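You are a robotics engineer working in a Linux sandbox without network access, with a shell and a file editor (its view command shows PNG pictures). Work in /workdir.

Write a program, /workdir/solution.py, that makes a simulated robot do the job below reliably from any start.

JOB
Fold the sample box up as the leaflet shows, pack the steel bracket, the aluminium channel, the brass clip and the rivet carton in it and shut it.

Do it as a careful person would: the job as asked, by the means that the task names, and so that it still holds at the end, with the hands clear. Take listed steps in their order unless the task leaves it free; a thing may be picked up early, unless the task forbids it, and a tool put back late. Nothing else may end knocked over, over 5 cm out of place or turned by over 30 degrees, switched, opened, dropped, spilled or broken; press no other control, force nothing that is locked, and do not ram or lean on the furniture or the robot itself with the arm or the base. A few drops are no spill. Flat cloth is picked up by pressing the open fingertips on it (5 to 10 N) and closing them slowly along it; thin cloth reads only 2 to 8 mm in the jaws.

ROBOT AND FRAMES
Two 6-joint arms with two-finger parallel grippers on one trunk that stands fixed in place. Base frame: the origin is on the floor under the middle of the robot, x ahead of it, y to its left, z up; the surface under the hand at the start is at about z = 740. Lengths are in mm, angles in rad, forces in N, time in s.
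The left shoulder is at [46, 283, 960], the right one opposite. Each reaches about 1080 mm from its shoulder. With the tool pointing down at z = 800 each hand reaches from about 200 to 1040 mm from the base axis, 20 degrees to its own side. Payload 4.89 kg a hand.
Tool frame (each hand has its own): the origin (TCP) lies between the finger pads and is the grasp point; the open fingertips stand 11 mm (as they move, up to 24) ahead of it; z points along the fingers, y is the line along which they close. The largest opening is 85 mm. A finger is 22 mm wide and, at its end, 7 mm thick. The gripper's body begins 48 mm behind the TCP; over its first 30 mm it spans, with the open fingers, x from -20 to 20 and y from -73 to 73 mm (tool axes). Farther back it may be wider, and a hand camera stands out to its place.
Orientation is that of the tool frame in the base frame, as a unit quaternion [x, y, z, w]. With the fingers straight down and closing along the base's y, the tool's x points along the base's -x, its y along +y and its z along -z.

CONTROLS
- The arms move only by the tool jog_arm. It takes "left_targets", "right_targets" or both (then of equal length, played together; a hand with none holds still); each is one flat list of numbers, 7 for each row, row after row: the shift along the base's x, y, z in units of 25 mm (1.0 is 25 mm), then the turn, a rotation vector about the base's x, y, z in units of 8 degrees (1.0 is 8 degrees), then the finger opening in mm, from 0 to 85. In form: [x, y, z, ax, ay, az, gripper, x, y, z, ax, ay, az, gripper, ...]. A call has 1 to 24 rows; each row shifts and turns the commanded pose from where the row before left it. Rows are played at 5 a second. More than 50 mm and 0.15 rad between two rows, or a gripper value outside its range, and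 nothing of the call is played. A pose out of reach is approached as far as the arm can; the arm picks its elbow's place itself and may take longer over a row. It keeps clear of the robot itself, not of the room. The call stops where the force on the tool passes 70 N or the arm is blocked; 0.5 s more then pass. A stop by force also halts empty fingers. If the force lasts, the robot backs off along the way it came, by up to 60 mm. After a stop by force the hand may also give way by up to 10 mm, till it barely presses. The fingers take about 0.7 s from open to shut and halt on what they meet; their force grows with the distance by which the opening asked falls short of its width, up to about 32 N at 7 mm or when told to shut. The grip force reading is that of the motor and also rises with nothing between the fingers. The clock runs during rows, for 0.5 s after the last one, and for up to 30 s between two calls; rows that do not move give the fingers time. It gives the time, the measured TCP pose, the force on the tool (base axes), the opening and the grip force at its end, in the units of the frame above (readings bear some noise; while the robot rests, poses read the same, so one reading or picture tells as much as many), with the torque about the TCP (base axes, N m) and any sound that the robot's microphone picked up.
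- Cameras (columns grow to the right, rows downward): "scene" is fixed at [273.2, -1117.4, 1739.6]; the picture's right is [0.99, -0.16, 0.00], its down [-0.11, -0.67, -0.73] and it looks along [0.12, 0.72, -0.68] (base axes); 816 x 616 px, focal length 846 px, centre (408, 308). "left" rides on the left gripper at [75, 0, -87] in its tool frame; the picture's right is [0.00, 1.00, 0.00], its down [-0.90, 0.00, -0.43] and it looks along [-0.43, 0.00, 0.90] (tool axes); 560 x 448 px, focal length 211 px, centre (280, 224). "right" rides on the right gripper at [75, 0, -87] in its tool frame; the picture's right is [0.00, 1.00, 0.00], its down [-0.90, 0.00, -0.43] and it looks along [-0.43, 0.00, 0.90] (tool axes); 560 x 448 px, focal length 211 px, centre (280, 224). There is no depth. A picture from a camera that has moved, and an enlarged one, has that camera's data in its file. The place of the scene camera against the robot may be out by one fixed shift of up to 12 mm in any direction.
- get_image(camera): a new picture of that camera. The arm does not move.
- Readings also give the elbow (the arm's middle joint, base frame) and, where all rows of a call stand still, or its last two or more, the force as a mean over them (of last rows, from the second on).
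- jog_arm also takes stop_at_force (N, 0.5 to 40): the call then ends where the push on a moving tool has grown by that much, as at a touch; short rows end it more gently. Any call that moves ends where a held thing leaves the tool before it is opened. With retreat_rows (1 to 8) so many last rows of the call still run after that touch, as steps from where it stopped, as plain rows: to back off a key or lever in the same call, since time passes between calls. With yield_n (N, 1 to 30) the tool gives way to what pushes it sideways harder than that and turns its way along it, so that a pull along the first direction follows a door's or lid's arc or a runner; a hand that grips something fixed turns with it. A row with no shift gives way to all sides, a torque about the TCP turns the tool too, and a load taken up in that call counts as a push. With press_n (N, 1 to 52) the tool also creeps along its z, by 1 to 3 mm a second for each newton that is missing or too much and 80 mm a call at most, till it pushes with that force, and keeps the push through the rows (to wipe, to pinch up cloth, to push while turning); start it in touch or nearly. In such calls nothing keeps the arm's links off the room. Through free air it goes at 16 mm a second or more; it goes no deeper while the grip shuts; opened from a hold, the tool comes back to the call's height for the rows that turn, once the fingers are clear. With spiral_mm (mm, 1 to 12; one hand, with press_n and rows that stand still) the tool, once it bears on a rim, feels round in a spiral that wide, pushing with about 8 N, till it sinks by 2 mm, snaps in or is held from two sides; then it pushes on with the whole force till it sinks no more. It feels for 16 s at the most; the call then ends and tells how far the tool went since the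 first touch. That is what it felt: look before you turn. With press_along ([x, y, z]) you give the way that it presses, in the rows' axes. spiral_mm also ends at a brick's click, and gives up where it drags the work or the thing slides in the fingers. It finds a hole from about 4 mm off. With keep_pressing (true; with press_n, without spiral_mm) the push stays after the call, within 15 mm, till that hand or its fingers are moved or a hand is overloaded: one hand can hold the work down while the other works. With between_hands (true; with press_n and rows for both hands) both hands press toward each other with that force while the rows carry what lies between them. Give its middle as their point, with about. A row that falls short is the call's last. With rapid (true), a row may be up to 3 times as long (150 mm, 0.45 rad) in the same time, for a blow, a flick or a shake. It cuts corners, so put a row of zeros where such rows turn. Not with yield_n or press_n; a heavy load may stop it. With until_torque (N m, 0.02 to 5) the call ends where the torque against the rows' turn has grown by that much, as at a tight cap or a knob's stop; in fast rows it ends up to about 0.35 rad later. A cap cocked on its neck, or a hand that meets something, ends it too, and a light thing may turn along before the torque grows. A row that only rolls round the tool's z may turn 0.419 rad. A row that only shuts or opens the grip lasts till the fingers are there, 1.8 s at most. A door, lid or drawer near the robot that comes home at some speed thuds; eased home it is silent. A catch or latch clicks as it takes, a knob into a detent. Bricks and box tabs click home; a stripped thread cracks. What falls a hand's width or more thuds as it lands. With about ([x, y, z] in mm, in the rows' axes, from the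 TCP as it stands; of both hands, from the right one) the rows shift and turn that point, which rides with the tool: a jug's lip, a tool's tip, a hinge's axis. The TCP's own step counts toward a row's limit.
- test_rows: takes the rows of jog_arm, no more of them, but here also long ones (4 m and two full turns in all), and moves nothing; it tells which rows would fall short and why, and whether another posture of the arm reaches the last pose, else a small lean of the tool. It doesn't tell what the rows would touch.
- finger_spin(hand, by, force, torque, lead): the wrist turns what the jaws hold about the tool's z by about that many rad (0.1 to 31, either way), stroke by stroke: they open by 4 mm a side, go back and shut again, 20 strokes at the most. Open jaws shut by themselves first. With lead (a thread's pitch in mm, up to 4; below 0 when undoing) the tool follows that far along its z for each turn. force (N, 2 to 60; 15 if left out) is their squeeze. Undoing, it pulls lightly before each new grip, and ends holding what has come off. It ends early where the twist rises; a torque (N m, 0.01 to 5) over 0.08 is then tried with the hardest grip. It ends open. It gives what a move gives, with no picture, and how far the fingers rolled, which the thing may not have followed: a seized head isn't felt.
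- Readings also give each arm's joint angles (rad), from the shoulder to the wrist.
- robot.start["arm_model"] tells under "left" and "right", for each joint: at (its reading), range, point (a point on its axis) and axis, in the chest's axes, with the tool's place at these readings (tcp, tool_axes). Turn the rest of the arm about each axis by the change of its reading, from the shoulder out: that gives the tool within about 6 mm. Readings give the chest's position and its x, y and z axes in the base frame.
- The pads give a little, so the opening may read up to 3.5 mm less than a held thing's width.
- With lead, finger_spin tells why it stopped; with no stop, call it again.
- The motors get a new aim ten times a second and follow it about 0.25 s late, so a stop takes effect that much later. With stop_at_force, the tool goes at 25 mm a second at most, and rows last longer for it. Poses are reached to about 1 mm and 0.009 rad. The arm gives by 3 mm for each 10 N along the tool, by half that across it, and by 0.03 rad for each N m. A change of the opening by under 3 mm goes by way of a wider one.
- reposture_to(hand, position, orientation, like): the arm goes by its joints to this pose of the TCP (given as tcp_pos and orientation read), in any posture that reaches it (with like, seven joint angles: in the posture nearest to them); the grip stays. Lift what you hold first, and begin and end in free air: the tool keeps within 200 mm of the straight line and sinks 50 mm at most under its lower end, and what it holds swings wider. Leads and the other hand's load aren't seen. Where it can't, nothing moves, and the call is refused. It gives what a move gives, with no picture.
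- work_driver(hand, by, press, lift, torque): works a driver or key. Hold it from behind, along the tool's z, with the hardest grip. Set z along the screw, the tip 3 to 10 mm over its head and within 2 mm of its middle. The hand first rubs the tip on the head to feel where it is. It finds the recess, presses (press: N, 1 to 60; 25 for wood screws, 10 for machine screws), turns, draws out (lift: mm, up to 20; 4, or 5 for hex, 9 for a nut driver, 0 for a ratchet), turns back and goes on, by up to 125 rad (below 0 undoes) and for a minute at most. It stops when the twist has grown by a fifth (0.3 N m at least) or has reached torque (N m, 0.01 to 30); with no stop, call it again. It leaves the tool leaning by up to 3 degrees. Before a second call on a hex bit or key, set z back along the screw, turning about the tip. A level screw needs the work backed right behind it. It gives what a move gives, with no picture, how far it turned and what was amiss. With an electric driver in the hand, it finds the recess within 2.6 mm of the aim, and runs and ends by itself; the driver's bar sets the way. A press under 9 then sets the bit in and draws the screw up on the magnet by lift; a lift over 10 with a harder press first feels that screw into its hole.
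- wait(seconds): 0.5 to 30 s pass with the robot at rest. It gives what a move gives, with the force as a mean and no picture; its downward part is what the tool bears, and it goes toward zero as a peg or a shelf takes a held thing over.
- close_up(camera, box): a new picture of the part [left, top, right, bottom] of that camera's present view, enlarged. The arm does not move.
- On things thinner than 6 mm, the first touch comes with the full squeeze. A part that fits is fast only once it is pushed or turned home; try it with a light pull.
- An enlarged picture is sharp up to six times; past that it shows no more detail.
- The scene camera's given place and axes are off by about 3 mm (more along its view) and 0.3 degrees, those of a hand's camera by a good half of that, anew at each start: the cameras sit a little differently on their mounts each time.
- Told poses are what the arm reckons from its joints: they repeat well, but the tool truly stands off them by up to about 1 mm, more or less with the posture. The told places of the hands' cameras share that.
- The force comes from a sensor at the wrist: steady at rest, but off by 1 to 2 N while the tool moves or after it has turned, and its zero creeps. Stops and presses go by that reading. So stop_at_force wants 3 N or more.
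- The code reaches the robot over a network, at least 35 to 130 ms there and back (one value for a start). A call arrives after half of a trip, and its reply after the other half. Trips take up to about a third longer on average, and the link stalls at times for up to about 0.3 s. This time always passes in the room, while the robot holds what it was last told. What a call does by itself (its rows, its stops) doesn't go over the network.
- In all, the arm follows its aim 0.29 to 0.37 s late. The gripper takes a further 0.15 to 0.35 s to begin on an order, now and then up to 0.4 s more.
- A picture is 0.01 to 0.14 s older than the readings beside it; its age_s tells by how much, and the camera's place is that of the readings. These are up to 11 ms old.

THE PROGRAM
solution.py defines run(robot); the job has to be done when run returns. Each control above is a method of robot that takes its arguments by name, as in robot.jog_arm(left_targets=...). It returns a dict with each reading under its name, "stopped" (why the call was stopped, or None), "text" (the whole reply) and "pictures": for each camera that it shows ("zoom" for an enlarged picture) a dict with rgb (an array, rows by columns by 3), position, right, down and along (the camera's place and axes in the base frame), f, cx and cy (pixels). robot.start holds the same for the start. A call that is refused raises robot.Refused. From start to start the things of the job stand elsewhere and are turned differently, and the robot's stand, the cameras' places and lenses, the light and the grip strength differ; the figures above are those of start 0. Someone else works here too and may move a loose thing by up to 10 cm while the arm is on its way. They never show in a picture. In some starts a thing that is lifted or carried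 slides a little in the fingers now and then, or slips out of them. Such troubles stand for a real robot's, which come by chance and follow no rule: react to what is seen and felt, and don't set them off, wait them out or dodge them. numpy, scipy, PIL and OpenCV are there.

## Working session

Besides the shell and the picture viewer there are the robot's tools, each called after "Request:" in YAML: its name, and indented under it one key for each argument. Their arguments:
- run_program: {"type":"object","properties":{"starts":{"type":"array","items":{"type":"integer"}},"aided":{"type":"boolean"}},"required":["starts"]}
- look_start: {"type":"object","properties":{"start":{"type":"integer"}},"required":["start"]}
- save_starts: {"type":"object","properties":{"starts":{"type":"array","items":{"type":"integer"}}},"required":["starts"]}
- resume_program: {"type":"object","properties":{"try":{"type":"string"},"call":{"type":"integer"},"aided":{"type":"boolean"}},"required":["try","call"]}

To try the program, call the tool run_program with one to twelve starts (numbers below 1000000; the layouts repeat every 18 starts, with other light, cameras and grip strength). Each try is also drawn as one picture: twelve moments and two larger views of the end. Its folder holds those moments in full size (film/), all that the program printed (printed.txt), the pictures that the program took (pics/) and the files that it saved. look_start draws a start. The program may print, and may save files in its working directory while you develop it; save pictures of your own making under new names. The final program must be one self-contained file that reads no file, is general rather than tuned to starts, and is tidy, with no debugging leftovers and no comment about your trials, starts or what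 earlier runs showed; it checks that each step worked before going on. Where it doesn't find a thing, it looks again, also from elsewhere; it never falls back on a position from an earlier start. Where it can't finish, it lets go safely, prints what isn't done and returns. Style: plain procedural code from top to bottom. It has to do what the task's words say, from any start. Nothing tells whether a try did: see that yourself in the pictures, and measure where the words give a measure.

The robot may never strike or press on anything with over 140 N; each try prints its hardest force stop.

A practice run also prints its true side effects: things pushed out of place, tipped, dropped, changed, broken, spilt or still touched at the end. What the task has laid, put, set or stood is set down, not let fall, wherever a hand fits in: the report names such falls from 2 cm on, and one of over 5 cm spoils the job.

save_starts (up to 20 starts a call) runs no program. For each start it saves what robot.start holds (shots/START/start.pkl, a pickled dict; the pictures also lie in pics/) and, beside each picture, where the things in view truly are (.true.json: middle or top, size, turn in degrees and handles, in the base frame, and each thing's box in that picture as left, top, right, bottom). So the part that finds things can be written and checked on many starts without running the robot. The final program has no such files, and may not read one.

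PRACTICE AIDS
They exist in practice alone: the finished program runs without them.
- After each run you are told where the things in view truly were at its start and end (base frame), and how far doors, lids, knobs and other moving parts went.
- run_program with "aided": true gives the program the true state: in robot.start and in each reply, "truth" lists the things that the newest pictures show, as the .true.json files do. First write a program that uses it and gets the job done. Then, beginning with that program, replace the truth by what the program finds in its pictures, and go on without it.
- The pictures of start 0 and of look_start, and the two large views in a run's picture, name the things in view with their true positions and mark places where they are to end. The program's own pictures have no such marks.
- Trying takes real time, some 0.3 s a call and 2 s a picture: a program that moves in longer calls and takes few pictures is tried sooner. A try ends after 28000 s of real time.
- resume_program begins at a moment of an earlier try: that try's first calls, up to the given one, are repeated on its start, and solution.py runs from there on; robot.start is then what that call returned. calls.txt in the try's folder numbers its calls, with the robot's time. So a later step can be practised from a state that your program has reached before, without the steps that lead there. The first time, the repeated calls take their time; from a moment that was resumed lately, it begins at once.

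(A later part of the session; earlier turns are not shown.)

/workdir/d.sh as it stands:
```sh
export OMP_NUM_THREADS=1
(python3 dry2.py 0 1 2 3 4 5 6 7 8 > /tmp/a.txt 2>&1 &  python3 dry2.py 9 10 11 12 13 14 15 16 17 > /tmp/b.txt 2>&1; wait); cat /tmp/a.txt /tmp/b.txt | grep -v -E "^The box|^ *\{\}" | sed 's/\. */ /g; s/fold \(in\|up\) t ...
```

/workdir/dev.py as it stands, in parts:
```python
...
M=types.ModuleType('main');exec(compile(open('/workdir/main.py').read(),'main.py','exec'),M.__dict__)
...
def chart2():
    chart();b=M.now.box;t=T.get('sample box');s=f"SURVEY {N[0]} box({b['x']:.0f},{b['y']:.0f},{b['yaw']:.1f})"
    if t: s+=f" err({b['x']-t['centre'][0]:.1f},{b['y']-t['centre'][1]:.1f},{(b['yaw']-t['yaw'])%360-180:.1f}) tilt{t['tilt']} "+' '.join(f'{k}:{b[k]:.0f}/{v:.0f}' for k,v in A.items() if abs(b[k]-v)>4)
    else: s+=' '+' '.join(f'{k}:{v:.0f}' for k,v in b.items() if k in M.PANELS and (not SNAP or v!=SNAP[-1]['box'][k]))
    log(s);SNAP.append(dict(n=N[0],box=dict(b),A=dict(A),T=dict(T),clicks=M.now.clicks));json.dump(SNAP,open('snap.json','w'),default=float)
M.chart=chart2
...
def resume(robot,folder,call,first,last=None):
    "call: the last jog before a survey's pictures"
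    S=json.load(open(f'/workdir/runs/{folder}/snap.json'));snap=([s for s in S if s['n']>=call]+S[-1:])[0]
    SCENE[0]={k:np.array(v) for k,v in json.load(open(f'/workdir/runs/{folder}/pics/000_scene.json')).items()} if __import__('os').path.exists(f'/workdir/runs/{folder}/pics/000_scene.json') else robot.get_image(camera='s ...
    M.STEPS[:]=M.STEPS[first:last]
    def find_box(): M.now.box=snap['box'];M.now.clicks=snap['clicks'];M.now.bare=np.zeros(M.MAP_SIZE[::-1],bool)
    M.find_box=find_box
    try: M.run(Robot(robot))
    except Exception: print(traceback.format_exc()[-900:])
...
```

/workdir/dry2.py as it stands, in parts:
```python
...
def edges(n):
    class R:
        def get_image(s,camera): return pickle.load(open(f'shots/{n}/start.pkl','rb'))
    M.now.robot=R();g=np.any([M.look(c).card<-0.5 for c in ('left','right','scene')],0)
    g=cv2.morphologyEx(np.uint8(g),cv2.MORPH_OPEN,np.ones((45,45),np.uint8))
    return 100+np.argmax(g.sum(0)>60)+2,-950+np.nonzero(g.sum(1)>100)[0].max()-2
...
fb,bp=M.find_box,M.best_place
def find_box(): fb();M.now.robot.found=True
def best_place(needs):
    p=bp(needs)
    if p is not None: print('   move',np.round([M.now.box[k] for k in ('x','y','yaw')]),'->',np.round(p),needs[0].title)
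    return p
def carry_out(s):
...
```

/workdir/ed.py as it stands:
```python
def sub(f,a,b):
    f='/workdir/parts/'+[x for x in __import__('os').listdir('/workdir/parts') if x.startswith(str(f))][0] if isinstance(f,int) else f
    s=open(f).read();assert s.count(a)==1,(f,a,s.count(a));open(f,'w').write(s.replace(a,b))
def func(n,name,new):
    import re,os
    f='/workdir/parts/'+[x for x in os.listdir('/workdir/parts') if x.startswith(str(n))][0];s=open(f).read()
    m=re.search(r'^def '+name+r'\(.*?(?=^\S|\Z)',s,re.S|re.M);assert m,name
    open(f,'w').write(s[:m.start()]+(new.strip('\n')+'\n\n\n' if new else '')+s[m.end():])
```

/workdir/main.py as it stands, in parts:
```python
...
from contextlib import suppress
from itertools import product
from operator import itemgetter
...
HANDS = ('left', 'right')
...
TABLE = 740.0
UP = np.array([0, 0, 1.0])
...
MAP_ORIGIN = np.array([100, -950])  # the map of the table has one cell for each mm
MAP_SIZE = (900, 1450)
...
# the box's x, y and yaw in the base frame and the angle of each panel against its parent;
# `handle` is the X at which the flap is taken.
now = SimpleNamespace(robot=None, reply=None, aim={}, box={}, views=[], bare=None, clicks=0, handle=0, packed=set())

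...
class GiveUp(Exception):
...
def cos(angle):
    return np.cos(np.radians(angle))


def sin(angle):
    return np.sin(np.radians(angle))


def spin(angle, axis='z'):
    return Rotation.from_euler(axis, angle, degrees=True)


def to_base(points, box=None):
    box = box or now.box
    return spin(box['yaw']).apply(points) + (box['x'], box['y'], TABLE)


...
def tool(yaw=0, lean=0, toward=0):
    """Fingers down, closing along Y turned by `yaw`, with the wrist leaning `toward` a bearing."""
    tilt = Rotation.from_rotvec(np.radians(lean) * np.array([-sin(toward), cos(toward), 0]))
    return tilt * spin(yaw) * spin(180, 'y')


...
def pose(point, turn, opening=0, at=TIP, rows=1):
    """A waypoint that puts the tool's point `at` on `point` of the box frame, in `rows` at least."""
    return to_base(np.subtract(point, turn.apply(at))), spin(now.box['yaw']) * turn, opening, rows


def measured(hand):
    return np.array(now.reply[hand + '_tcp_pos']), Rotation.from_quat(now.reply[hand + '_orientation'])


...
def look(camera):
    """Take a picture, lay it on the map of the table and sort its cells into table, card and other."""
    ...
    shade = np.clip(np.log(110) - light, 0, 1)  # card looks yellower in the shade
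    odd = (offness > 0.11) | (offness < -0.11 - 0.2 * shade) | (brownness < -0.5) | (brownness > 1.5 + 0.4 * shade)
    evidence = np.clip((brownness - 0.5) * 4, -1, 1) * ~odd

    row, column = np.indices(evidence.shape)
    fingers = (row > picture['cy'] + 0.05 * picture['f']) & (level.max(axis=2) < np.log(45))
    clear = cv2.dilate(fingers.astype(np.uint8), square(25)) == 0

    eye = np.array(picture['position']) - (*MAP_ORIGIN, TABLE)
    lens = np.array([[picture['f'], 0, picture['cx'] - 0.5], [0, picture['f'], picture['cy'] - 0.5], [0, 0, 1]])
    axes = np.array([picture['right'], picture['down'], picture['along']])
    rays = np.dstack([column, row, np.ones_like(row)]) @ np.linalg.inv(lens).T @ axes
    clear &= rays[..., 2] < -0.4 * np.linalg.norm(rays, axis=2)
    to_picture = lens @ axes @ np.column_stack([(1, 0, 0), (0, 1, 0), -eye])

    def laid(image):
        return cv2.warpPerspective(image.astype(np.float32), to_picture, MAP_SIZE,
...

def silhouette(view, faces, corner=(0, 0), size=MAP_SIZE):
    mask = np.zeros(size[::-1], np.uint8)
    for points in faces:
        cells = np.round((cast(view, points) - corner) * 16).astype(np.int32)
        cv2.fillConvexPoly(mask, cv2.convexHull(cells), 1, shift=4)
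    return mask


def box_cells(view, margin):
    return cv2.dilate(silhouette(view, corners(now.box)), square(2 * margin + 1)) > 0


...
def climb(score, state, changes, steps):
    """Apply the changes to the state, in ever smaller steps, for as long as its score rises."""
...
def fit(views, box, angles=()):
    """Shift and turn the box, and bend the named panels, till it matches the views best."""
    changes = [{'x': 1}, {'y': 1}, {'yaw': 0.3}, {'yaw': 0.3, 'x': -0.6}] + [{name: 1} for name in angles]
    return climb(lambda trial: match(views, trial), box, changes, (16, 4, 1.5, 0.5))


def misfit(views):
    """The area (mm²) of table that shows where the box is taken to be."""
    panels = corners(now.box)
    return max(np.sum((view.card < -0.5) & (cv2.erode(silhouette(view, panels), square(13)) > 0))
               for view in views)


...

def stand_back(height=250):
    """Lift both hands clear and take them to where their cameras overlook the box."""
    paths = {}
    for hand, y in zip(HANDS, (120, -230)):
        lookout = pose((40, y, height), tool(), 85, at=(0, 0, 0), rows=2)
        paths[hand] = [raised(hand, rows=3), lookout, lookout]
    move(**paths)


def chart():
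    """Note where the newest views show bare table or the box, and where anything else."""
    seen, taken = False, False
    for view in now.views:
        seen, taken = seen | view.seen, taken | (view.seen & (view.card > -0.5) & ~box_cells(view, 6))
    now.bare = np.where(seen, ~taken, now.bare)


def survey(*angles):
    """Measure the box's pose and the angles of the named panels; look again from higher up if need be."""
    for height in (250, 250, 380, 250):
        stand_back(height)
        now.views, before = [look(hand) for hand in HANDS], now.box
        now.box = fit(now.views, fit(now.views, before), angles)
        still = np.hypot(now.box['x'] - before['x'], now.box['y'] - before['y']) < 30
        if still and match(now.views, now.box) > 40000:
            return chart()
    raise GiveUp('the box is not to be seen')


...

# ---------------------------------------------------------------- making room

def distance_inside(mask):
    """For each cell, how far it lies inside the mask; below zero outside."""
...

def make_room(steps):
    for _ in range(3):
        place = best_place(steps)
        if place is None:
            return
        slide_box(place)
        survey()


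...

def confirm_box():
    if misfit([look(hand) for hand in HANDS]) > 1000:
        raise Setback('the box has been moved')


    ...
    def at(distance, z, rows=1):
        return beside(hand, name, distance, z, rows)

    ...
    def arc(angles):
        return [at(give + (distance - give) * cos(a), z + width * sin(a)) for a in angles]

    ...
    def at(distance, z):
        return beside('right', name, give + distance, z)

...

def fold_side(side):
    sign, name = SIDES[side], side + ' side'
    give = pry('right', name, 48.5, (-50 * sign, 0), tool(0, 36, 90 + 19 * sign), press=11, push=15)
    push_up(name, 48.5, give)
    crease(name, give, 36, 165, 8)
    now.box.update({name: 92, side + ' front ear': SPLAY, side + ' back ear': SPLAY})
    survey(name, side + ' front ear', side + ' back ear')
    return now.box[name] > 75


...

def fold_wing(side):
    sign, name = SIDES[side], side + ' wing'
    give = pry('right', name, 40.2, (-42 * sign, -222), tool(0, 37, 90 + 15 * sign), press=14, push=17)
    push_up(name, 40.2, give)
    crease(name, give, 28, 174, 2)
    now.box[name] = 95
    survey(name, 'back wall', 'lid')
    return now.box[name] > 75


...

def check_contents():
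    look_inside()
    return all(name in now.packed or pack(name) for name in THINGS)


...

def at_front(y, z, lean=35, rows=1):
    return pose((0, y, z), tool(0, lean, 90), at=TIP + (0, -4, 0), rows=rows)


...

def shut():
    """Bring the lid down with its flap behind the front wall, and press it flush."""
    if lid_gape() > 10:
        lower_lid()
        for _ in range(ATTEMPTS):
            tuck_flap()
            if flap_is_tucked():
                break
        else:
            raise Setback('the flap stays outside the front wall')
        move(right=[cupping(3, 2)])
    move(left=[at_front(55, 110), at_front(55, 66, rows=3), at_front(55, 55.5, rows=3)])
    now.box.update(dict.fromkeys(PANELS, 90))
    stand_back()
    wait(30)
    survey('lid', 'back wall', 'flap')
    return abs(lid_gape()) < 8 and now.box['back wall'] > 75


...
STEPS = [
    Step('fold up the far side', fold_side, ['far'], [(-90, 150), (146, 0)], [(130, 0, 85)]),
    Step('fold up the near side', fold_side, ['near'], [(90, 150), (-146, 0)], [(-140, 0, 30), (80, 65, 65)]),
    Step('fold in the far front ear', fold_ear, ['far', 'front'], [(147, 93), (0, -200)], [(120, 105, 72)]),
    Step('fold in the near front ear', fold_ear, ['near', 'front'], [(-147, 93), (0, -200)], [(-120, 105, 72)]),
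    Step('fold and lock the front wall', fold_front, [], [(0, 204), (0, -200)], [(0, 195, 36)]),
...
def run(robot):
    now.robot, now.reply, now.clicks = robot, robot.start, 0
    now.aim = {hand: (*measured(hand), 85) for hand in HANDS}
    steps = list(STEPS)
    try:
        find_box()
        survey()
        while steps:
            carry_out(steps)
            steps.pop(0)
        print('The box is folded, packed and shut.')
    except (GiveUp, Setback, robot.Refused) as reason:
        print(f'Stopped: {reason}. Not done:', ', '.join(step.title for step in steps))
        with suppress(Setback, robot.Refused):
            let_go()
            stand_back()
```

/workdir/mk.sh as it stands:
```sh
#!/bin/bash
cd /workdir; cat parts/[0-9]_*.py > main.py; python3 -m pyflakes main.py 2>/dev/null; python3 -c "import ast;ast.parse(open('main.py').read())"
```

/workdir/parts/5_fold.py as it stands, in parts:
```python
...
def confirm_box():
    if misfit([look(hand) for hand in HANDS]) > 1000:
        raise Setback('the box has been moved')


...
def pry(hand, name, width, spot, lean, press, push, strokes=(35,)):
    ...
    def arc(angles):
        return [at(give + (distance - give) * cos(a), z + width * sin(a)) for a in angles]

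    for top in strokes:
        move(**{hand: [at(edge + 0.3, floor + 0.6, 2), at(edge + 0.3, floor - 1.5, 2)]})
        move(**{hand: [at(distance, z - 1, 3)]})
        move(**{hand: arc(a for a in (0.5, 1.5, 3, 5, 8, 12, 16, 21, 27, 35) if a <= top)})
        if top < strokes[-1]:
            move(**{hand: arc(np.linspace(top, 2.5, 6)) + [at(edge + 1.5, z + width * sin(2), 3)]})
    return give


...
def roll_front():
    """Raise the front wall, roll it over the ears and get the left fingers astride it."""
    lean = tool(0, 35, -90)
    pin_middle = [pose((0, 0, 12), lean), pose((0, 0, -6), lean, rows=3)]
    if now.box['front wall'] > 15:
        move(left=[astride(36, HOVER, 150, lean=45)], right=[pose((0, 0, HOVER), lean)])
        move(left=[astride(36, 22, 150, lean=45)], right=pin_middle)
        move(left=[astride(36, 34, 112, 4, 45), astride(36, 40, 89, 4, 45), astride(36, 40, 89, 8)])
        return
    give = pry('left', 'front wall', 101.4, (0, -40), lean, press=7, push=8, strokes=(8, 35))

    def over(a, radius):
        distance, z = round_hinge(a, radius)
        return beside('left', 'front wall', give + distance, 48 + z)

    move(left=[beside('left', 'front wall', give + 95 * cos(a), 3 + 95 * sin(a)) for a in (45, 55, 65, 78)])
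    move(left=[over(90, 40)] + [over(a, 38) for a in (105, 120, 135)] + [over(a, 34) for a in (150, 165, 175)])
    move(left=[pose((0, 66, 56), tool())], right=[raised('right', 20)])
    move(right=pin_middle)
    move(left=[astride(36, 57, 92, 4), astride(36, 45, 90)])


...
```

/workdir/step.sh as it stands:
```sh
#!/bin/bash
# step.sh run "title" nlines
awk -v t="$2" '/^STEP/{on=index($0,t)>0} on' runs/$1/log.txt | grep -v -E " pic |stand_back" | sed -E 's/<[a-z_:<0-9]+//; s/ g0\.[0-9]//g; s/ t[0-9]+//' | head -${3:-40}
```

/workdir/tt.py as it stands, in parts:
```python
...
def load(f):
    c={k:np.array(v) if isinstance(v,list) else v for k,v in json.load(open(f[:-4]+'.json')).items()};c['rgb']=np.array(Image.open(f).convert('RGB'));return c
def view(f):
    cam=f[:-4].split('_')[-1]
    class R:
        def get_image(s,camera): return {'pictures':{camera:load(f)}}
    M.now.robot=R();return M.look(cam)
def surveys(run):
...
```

```bash
cd /workdir && cat > e1.py <<'E'
from ed import *
func(3,'misfit','''
def moved_by(box):
    """How far the two ends of the blank lie, at the most, from where they are taken to be."""
    ends = [(0, 140, 0), (0, -300, 0)]
    return np.linalg.norm(to_base(ends, box) - to_base(ends), axis=1).max()
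''')
sub(5,"    if misfit([look(hand) for hand in HANDS]) > 1000:","    if moved_by(fit([look(hand) for hand in HANDS], now.box)) > 12:")
sub(4,"""        still = np.hypot(now.box['x'] - before['x'], now.box['y'] - before['y']) < 30
        if still and match""","""        if moved_by(before) < 40 and match""")
sub(4,"def stand_back(height=250):","# ---------------------------------------------------------------- keeping track of the box\n\ndef stand_back(height=250, yaw=0):")
sub(4,"lookout = pose((40, y, height), tool(), 85, at=(0, 0, 0), rows=2)","lookout = pose((40 * cos(yaw), y, height), tool(yaw), 85, at=(0, 0, 0), rows=2)")
sub(4,"""        seen, taken = seen | view.seen, taken | (view.seen & (view.card > -0.5) & ~box_cells(view, 6))
""","""        box = box_cells(view, 6) | box_cells(view, 30) & (view.card > 0.5)
        seen, taken = seen | view.seen, taken | view.seen & (view.card > -0.5) & ~box
""")
sub(4,"""

# ---------------------------------------------------------------- making room""",'''

def calibrate_cameras():
    """Find how far each camera sits off its told place, by sighting the blank from opposite turns of the wrist."""
    offsets = {hand: np.zeros(3) for hand in HANDS}
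    for yaw in (90, -90):
        stand_back()
        stand_back(yaw=yaw)
        for hand in HANDS:
            box = climb(partial(match, [look(hand)]), now.box, [{'x': 1}, {'y': 1}], (2, 0.7, 0.25))
            offsets[hand] += measured(hand)[1].inv().apply(to_base(UP) - to_base(UP, box)) / 2
    now.offset = {hand: np.clip(offset, -6, 6) for hand, offset in offsets.items()}


# ---------------------------------------------------------------- making room''')
sub(3,"eye = np.array(picture['position']) - (*MAP_ORIGIN, TABLE)","eye = picture['position'] + measured(camera)[1].apply(now.offset[camera]) - (*MAP_ORIGIN, TABLE)")
sub(1,"from itertools","from functools import partial\nfrom itertools")
sub(1,"""# `handle` is the X at which the flap is taken.
now = SimpleNamespace(robot=None, reply=None, aim={}, box={}, views=[], bare=None, clicks=0, handle=0, packed=set())""","""# `handle` is the X at which the flap is taken; `offset` corrects each camera's place.
now = SimpleNamespace(robot=None, reply=None, aim={}, box={}, views=[], bare=None, clicks=0, handle=0,
                      packed=set(), offset=dict.fromkeys(HANDS, (0, 0, 0)))""")
sub(7,"        find_box()\n        survey()\n","        find_box()\n        survey()\n        calibrate_cameras()\n        survey()\n")
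sub(5,"strokes=(8, 35))","strokes=(8, 21, 35))")
sub(5,"press=7, push=8,","press=7, push=10,")
sub(5,"arc(np.linspace(top, 2.5, 6)) + [at(edge + 1.5, z + width * sin(2), 3)]","arc(np.linspace(top, 0.3 * top, 6)) + [at(edge + 1.5, z + width * sin(top / 4), 3)]")
sub(5,"    if now.box['front wall'] > 15:\n","    if now.box['wall top'] + now.box['inner wall'] > 45:\n")
sub('tt.py',"    M.now.robot=R();return","    M.measured=lambda h:(0,M.spin(0));M.now.robot=R();return")
sub('dry2.py',"    M.now.robot=R();g=","    M.now.offset['scene']=(0,0,0);M.now.reply={c+k:v for c in('left','right','scene') for k,v in(('_tcp_pos',(0,0,0)),('_orientation',(0,0,0,1)))};M.now.robot=R();g=")
sub('dev.py',"    M.find_box=find_box\n","    M.find_box=find_box;M.calibrate_cameras=lambda:M.now.offset.update(snap.get('offset',{}))\n")
sub('dev.py',"clicks=M.now.clicks));","clicks=M.now.clicks,offset={h:list(v) for h,v in M.now.offset.items()}));")
E
python3 e1.py; ./mk.sh; bash d.sh | grep -v move | tr '\n' ' '; cat > solution.py <<'E'
import sys; sys.path.insert(0,'/workdir')
from dev import *
M.STEPS[:]=M.STEPS[:5]
E
```

```text
0 edge 221 268 1 edge 169 223     {'leaf fold_side': 5, 'arms fold_ear': 6, 'self fold_ear': 8, 'leaf fold_wing': 10} 2 edge 244 276 3 edge 279 224 4 edge 375 273 5 edge 330 273 6 edge 337 179 7 edge 286 176 8 edge 243 317 9 edge 290 268 10 edge 242 371 11 edge 175 327     {'self fold_ear': 8} 12 edge 329 327     {'self make_room': 6} 13 edge 185 326 14 edge 284 224 15 edge 385 271 16 edge 275 221 17 edge 279 282 
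```

Request:
run_program:
  starts: [53,40]
  aided: true

```text
start 53: the program ran to its end; ended at 223 s after 114 calls; force stops 0; side effects: none; picture: runs/056_start53/film.png
truly, at the start (base frame, mm): sample box middle [482.0, -190.0, 741.0], turned -179.0 degrees; steel bracket middle [505.0, 73.0, 749.0], turned -89.0 degrees; sample box inside top [482.0, -192.0, 743.0], turned -179.0 degrees; aluminium channel middle [327.0, 33.0, 749.0], turned 9.0 degrees; brass clip middle [500.0, 164.0, 749.0], turned -98.0 degrees; rivet carton middle [412.0, 135.0, 749.0], turned 113.0 degrees; sample box left side middle [588.0, -189.0, 741.0], turned to 0.0 degrees (shut 90.0, open 0.0); sample box left back ear middle [589.0, -299.0, 741.0], turned to 0.0 degrees (shut 90.0, open 0.0); box leaflet middle [837.0, -92.0, 873.0], turned -89.0 degrees; sample box back wall middle [483.0, -301.0, 741.0], turned to -0.0 degrees (shut 90.0, open 0.0); sample box left front ear middle [586.0, -76.0, 741.0], turned to -0.0 degrees (shut 90.0, open 0.0); sample box left lid wing middle [580.0, -408.0, 741.0], turned to 0.0 degrees (shut 90.0, open 0.0); sample box front wall middle [480.0, -80.0, 741.0], turned to -0.0 degrees (shut 90.0, open 0.0); sample box lid middle [485.0, -407.0, 741.0], turned to 0.0 degrees (shut 90.0, open 0.0); sample box wall top middle [480.0, -52.0, 741.0], turned to -0.0 degrees (shut 90.0, open 0.0); sample box inner wall middle [480.0, -25.0, 741.0], turned to 0.0 degrees (shut 90.0, open 0.0)
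truly, at the end (base frame, mm): sample box middle [485.0, -191.0, 741.0], turned -179.0 degrees; steel bracket middle [505.0, 73.0, 749.0], turned -89.0 degrees; sample box inside top [485.0, -193.0, 743.0], turned -179.0 degrees; aluminium channel middle [327.0, 33.0, 749.0], turned 9.0 degrees; brass clip middle [500.0, 164.0, 749.0], turned -98.0 degrees; rivet carton middle [412.0, 135.0, 749.0], turned 113.0 degrees; sample box wall top middle [483.0, -108.0, 789.0], turned to 92.3 degrees (shut 90.0, open 0.0); sample box front wall middle [483.0, -104.0, 766.0], turned to 89.4 degrees (shut 90.0, open 0.0); sample box inner wall middle [483.0, -111.0, 766.0], turned to 86.8 degrees (shut 90.0, open 0.0); sample box right front ear middle [431.0, -109.0, 765.0], turned to 89.6 degrees (shut 90.0, open 0.0); sample box lid middle [490.0, -407.0, 742.0], turned to -0.1 degrees (shut 90.0, open 0.0); sample box left lid wing middle [586.0, -408.0, 742.0], turned to 0.0 degrees (shut 90.0, open 0.0); sample box left side middle [566.0, -189.0, 766.0], turned to 91.5 degrees (shut 90.0, open 0.0); sample box left back ear middle [585.0, -293.0, 766.0], turned to -37.6 degrees (shut 90.0, open 0.0); sample box lid flap middle [492.0, -508.0, 741.0], turned to 0.0 degrees (shut 90.0, open 0.0); sample box back wall middle [487.0, -302.0, 742.0], turned to 0.1 degrees (shut 90.0, open 0.0)
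truly, parts that move: sample box left side turns from 90 (shut) to 0 (open) degrees: 0 at the start, 0 to 157.8 on the way, 91.5 at the end; sample box left back ear turns from 90 (shut) to 0 (open) degrees: 0 at the start, -68.9 to 0 on the way, -37.6 at the end; sample box back wall turns from 90 (shut) to 0 (open) degrees: -0 at the start, -0 to 2.1 on the way, 0.1 at the end; sample box left front ear turns from 90 (shut) to 0 (open) degrees: -0 at the start, -69 to 168 on the way, 89.6 at the end; sample box left lid wing turns from 90 (shut) to 0 (open) degrees: 0 at the start, 0 to 0 on the way, 0 at the end; sample box front wall turns from 90 (shut) to 0 (open) degrees: -0 at the start, -0 to 90.6 on the way, 89.4 at the end; sample box lid turns from 90 (shut) to 0 (open) degrees: 0 at the start, -0.2 to 0 on the way, -0.1 at the end; sample box wall top turns from 90 (shut) to 0 (open) degrees: -0 at the start, -0 to 98 on the way, 92.3 at the end
The box is folded, packed and shut.

start 40: the program ran to its end; ended at 213 s after 114 calls; force stops 0; side effects: none; picture: runs/056_start40/film.png
truly, at the start (base frame, mm): sample box middle [586.0, -156.0, 741.0], turned -168.0 degrees; steel bracket middle [486.0, 97.0, 749.0], turned 105.0 degrees; sample box inside top [586.0, -158.0, 743.0], turned -168.0 degrees; aluminium channel middle [681.0, 129.0, 749.0], turned 128.0 degrees; brass clip middle [433.0, 11.0, 749.0], turned -133.0 degrees; rivet carton middle [563.0, 173.0, 749.0], turned -105.0 degrees; sample box lid middle [630.0, -368.0, 741.0], turned to 0.0 degrees (shut 90.0, open 0.0); sample box back wall middle [609.0, -265.0, 741.0], turned to -0.0 degrees (shut 90.0, open 0.0); sample box right lid wing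 middle [538.0, -390.0, 741.0], turned to 0.0 degrees (shut 90.0, open 0.0); sample box right back ear middle [505.0, -286.0, 741.0], turned to 0.0 degrees (shut 90.0, open 0.0); sample box left lid wing middle [725.0, -351.0, 741.0], turned to 0.0 degrees (shut 90.0, open 0.0); sample box left back ear middle [712.0, -242.0, 741.0], turned to 0.0 degrees (shut 90.0, open 0.0); sample box lid flap middle [651.0, -467.0, 741.0], turned to 0.0 degrees (shut 90.0, open 0.0); sample box inner wall middle [552.0, 6.0, 741.0], turned to 0.0 degrees (shut 90.0, open 0.0); sample box right side middle [483.0, -178.0, 741.0], turned to 0.0 degrees (shut 90.0, open 0.0); sample box left front ear middle [666.0, -24.0, 741.0], turned to -0.0 degrees (shut 90.0, open 0.0)
truly, at the end (base frame, mm): sample box middle [588.0, -157.0, 741.0], turned -168.0 degrees; steel bracket middle [486.0, 97.0, 749.0], turned 105.0 degrees; sample box inside top [588.0, -159.0, 743.0], turned -168.0 degrees; aluminium channel middle [681.0, 129.0, 749.0], turned 128.0 degrees; brass clip middle [433.0, 11.0, 749.0], turned -133.0 degrees; rivet carton middle [563.0, 173.0, 749.0], turned -105.0 degrees; sample box wall top middle [570.0, -75.0, 790.0], turned to 90.2 degrees (shut 90.0, open 0.0); sample box front wall middle [570.0, -72.0, 766.0], turned to 89.4 degrees (shut 90.0, open 0.0); sample box inner wall middle [571.0, -79.0, 766.0], turned to 89.0 degrees (shut 90.0, open 0.0); sample box right front ear middle [520.0, -86.0, 765.0], turned to 89.6 degrees (shut 90.0, open 0.0); sample box lid middle [633.0, -369.0, 741.0], turned to -0.0 degrees (shut 90.0, open 0.0); sample box left lid wing middle [727.0, -352.0, 742.0], turned to 0.0 degrees (shut 90.0, open 0.0); sample box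 left side middle [667.0, -140.0, 766.0], turned to 90.5 degrees (shut 90.0, open 0.0); sample box left back ear middle [704.0, -240.0, 766.0], turned to -35.0 degrees (shut 90.0, open 0.0); sample box lid flap middle [654.0, -467.0, 742.0], turned to 0.0 degrees (shut 90.0, open 0.0); sample box back wall middle [611.0, -265.0, 741.0], turned to 0.0 degrees (shut 90.0, open 0.0)
truly, parts that move: sample box lid turns from 90 (shut) to 0 (open) degrees: 0 at the start, -0.3 to 0 on the way, -0 at the end; sample box back wall turns from 90 (shut) to 0 (open) degrees: -0 at the start, -0 to 2 on the way, 0 at the end; sample box right lid wing turns from 90 (shut) to 0 (open) degrees: 0 at the start, 0 to 0 on the way, 0 at the end; sample box right back ear turns from 90 (shut) to 0 (open) degrees: 0 at the start, -70.5 to 0.1 on the way, -38.9 at the end; sample box left lid wing turns from 90 (shut) to 0 (open) degrees: 0 at the start, 0 to 0 on the way, 0 at the end; sample box left back ear turns from 90 (shut) to 0 (open) degrees: 0 at the start, -66 to 0 on the way, -35 at the end; sample box lid flap turns from 90 (shut) to 0 (open) degrees: 0 at the start, 0 to 0 on the way, 0 at the end; sample box inner wall turns from 90 (shut) to 0 (open) degrees: 0 at the start, 0 to 111 on the way, 89 at the end
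The box is folded, packed and shut.
```

```bash
cd /workdir && for d in runs/056*; do grep -o "err([^)]*)" $d/log.txt | tr '\n' ' '; python3 -c "
import json,numpy as np;print({k:np.round(v,1) for k,v in json.load(open('$d/snap.json'))[-1]['offset'].items()})"; ./step.sh ${d#runs/} "front wall" 400 | grep -E "pry.* l\(|heard" | tail -11| cut -c1-90; done
```

```text
err(3.3,-2.0,-0.2) err(2.4,-1.0,0.1) err(-0.9,0.0,0.1) err(-1.2,0.5,-0.2) err(-0.9,-0.5,0.7) err(-1.2,1.0,-0.2) err(-0.7,0.0,-0.2) err(-1.0,0.0,0.3) {'left': array([ 2.3,  3.3, -0. ]), 'right': array([ 2.9,  0.4, -0. ])}
91 pry:610 l(0.1,196.2,0.0) e(0.3,3.8,0.0) F(-1.1,12.2,2.1)
92 pry:611 l(0.0,194.3,15.2) e(0.1,3.0,0.1) F(0.6,8.9,0.0)
93 pry:613 l(-0.2,197.4,4.9) e(-0.1,-0.4,0.4) F(0.2,-0.1,-0.4)
94 pry:609 l(0.2,196.3,-0.3) e(0.4,-0.3,1.5) F(0.6,0.4,1.9)
95 pry:610 l(-0.1,195.8,-0.2) e(0.0,3.5,-0.2) F(0.5,10.1,1.9)
96 pry:611 l(-0.1,187.0,37.6) e(0.1,1.3,0.3) F(1.7,3.3,-0.9)
97 pry:613 l(-0.2,197.8,10.8) e(0.0,-0.0,0.5) F(-0.0,-0.2,0.0)
98 pry:609 l(-0.4,197.0,-0.2) e(-0.3,0.3,1.6) F(0.7,0.7,2.4)
99 pry:610 l(-0.0,195.7,-0.2) e(0.1,3.4,-0.2) F(0.9,10.2,1.7)
100 pry:611 l(-0.8,174.9,59.7) e(-0.6,0.3,0.6) F(0.5,2.3,-0.7)
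   ! heard: click, click
err(1.7,2.2,-0.3) err(1.2,2.2,-0.3) err(0.7,-0.3,-0.1) err(1.2,0.7,-0.1) err(1.9,-0.3,0.0) err(0.9,0.2,0.0) err(0.9,-0.3,0.0) err(0.4,-0.3,0.5) {'left': array([ 0.9, -1.4, -0. ]), 'right': array([-0.2, -3.6, -0. ])}
91 pry:610 l(-0.6,197.6,0.0) e(-0.6,5.3,-0.2) F(1.2,13.9,3.0)
92 pry:611 l(-0.7,195.9,15.0) e(-0.7,4.5,-0.4) F(1.5,11.8,0.0)
93 pry:613 l(-0.9,199.2,5.1) e(-0.8,-0.1,0.3) F(-0.3,-0.2,0.0)
94 pry:609 l(-0.9,198.4,0.0) e(-0.8,0.3,1.5) F(0.0,0.1,1.4)
95 pry:610 l(-0.8,197.6,0.1) e(-0.8,5.3,-0.1) F(0.8,12.5,2.0)
96 pry:611 l(-0.9,188.3,38.1) e(-0.8,2.4,0.5) F(1.0,5.6,0.2)
97 pry:613 l(-0.8,199.5,11.5) e(-0.8,0.2,1.0) F(0.5,-0.7,-0.3)
98 pry:609 l(-0.5,198.7,0.1) e(-0.4,0.6,1.6) F(0.6,1.0,3.4)
99 pry:610 l(-0.7,197.6,0.0) e(-0.6,5.3,-0.2) F(1.3,12.7,0.3)
100 pry:611 l(-1.2,175.8,59.6) e(-1.1,0.9,0.2) F(1.5,2.2,-0.6)
   ! heard: click, click
```

```bash
cd /workdir && awk 'length>120{print FILENAME":"FNR": "$0}' parts/*.py; python3 -m pyflakes main.py; python3 - <<'E'
import ast,re
s=open('main.py').read();t=ast.parse(s)
print([n.name for n in t.body if isinstance(n,ast.FunctionDef) and len(re.findall(r'\b'+n.name+r'\b',s))<2])
print([n.name for n in t.body if isinstance(n,ast.FunctionDef) and not ast.get_docstring(n)])
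print([k for k in re.findall(r'^([A-Z_]+) =',s,re.M) if s.count(k)<2], re.findall(r'\n{4,}',s), s.count('\n'))
E
```

```text
parts/3_see.py:111:     guesses = [{**now.box, 'x': x - 74 * sin(a), 'y': y + 74 * cos(a), 'yaw': a} for a in (yaw, yaw - np.copysign(180, yaw))]
['run']
['mirrored', 'cos', 'sin', 'spin', 'to_base', 'to_box', 'measured', 'fingertip', 'force', 'wait', 'square', 'corners', 'silhouette', 'box_cells', 'spot_of', 'table_top', 'make_room', 'confirm_box', 'other', 'fold_side', 'lid_slope', 'release_flap', 'hold_side_wall', 'fold_wing', 'leaning', 'check_contents', 'at_front', 'flap_is_tucked', 'lid_gape', 'run']
[] [] 1042
python3.13: No module named pyflakes
```

```bash
cd /workdir && for s in 39 43; do grep -B5 -A9 "not in the fingers" runs/055_start$s/log.txt | grep -E "carry|look_down|!|SAY" | sed -E 's/<[a-z_:<0-9]+//; s/ e\(.*\) g/ g/' | cut -c1-90; done; cat runs/04[78]*/log.txt runs/055*/log.txt | grep "carry:" | grep -E " l\([-0-9.]+,[-0-9.]+,([0-9]|1[0-9])\.[0-9]\)" | grep -E "l\((3[5-9]|-3[0-3]|-29)" | sed -E 's/.* e\([^,]*,[^,]*,([^)]*)\) F\([^,]*,[^,]*,([^)]*)\).*/\1\/\2/' | tr '\n' ' '
```

```text
254 pic left look_down:800
258 t486 carry:851 l(-175.4,257.2,3.5) g22.4
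SAY Setback while trying to pack the brass clip: the brass clip is not in the fingers
262 t495 look_down:799 l(-78.9,252.8,280.4) g85.3
263 pic left look_down:800
264 t500 look_down:799 l(-107.8,216.6,110.1) g85.3
265 pic left look_down:800
278 t542 look_down:799 l(30.3,297.4,110.4) g85.1
279 pic left look_down:800
282 t550 carry:851 l(29.7,296.5,4.0) g24.3
SAY Setback while trying to pack the rivet carton: the rivet carton is not in the fingers
286 t558 look_down:799 l(-52.5,253.8,280.2) g84.7
287 pic left look_down:800
288 t562 look_down:799 l(93.7,340.4,109.8) g84.7
289 pic left look_down:800
0.3/1.8 1.0/0.5 1.4/2.2 1.4/0.5 -0.2/0.3 1.3/0.5 1.9/4.8 4.0/8.4 1.9/0.4 4.3/8.2 2.7/0.9 4.0/8.5 1.8/0.0 2.0/0.0 0.7/0.5 0.1/0.5 1.1/1.3 1.7/2.3 1.7/2.1 1.3/1.4 0.5/2.6 5.2/0.7 0.9/1.8 1.1/2.7 1.8/2.7 1.2/2.1 1.1/-0.1 0.2/0.5 1.3/0.5 1.5/0.9 1.3/0.5 1.8/-0.2 1.0/2.2 1.4/1.9 0.6/0.5 1.4/1.7 0.5/-0.1 1.5/2.1 1.5/1.4 1.9/0.6 -0.7/2.5 -0.7/1.8 1.4/0.3 1.3/3.1 0.3/-0.2 1.4/-0.2 2.6/4.7 1.2/-0.1 0.1/0.1 1.2/1.7 1.9/3.0 1.4/1.5 0.3/0.2 1.4/1.5 1.4/2.1 0.1/0.4 1.1/0.2 0.4/-0.1 1.4/1.7 2.8/3.7 0.9/2.6 0.1/0.4 1.8/2.5 1.8/2.0 1.8/0.2 0.3/0.1 1.7/2.2 2.2/0.1 1.4/0.9 0.2/0.3 1.2/2.6 1.4/3.1 1.2/0.2 -1.2/2.1 -0.4/-0.1 1.1/1.0 1.2/2.1 
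```

```bash
cd /workdir && cat > e1.py <<'E'
from ed import *
sub(3,"""    guesses = [{**now.box, 'x': x - 74 * sin(a), 'y': y + 74 * cos(a), 'yaw': a} for a in (yaw, yaw - np.copysign(180, yaw))]
""","""    guesses = [{**now.box, 'x': x - FLOOR_AHEAD * sin(a), 'y': y + FLOOR_AHEAD * cos(a), 'yaw': a}
               for a in (yaw, yaw - np.copysign(180, yaw))]
""")
sub(1,"SPLAY =","FLOOR_AHEAD = 74  # from the middle of the flat blank to the middle of the floor\nSPLAY =")
def doc(n,head,text): sub(n,head+'\n',head+'\n    """'+text+'"""\n')
doc(3,"def silhouette(view, faces, corner=(0, 0), size=MAP_SIZE):","The cells of the map, or of a window on it, that convex faces hide from the view.")
doc(4,"def make_room(steps):","Slide the box, if need be, to where the hands can do the first of the steps.")
doc(5,"def confirm_box():","Look once more, just before a hand goes down, that the box still lies where it was.")
doc(5,"def fold_side(side):","Stand a side wall up.")
doc(5,"def fold_wing(side):","Stand one of the lid's wings up.")
doc(6,"def at_front(y, z, lean=35, rows=1):","The waypoint with the shut fingers reaching in from beyond the front wall.")
doc(6,"def check_contents():","Make sure that all four things are in the box, and fetch any that is not.")
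sub(6,"""def shut():
    \"\"\"Bring the lid down with its flap behind the front wall, and press it flush.\"\"\"""","""def shut():
    \"\"\"Bring the lid down with its flap behind the front wall, press it flush and see that it stays so.\"\"\"""")
sub(7,"    now.robot, now.reply, now.clicks = robot, robot.start, 0\n","    now.robot, now.reply = robot, robot.start\n    now.clicks, now.handle, now.packed, now.offset = 0, 0, set(), dict.fromkeys(HANDS, (0, 0, 0))\n")
E
python3 e1.py; ./mk.sh; cp main.py solution.py; python3 dry2.py 0
```

```text
0 edge 221 268
   move [ 460. -190.    2.] -> [ 406. -210.    0.] fold up the far side
   move [ 406. -210.    0.] -> [ 472. -200.    3.] fold in the near back ear
The box is folded, packed and shut.
    {}
```

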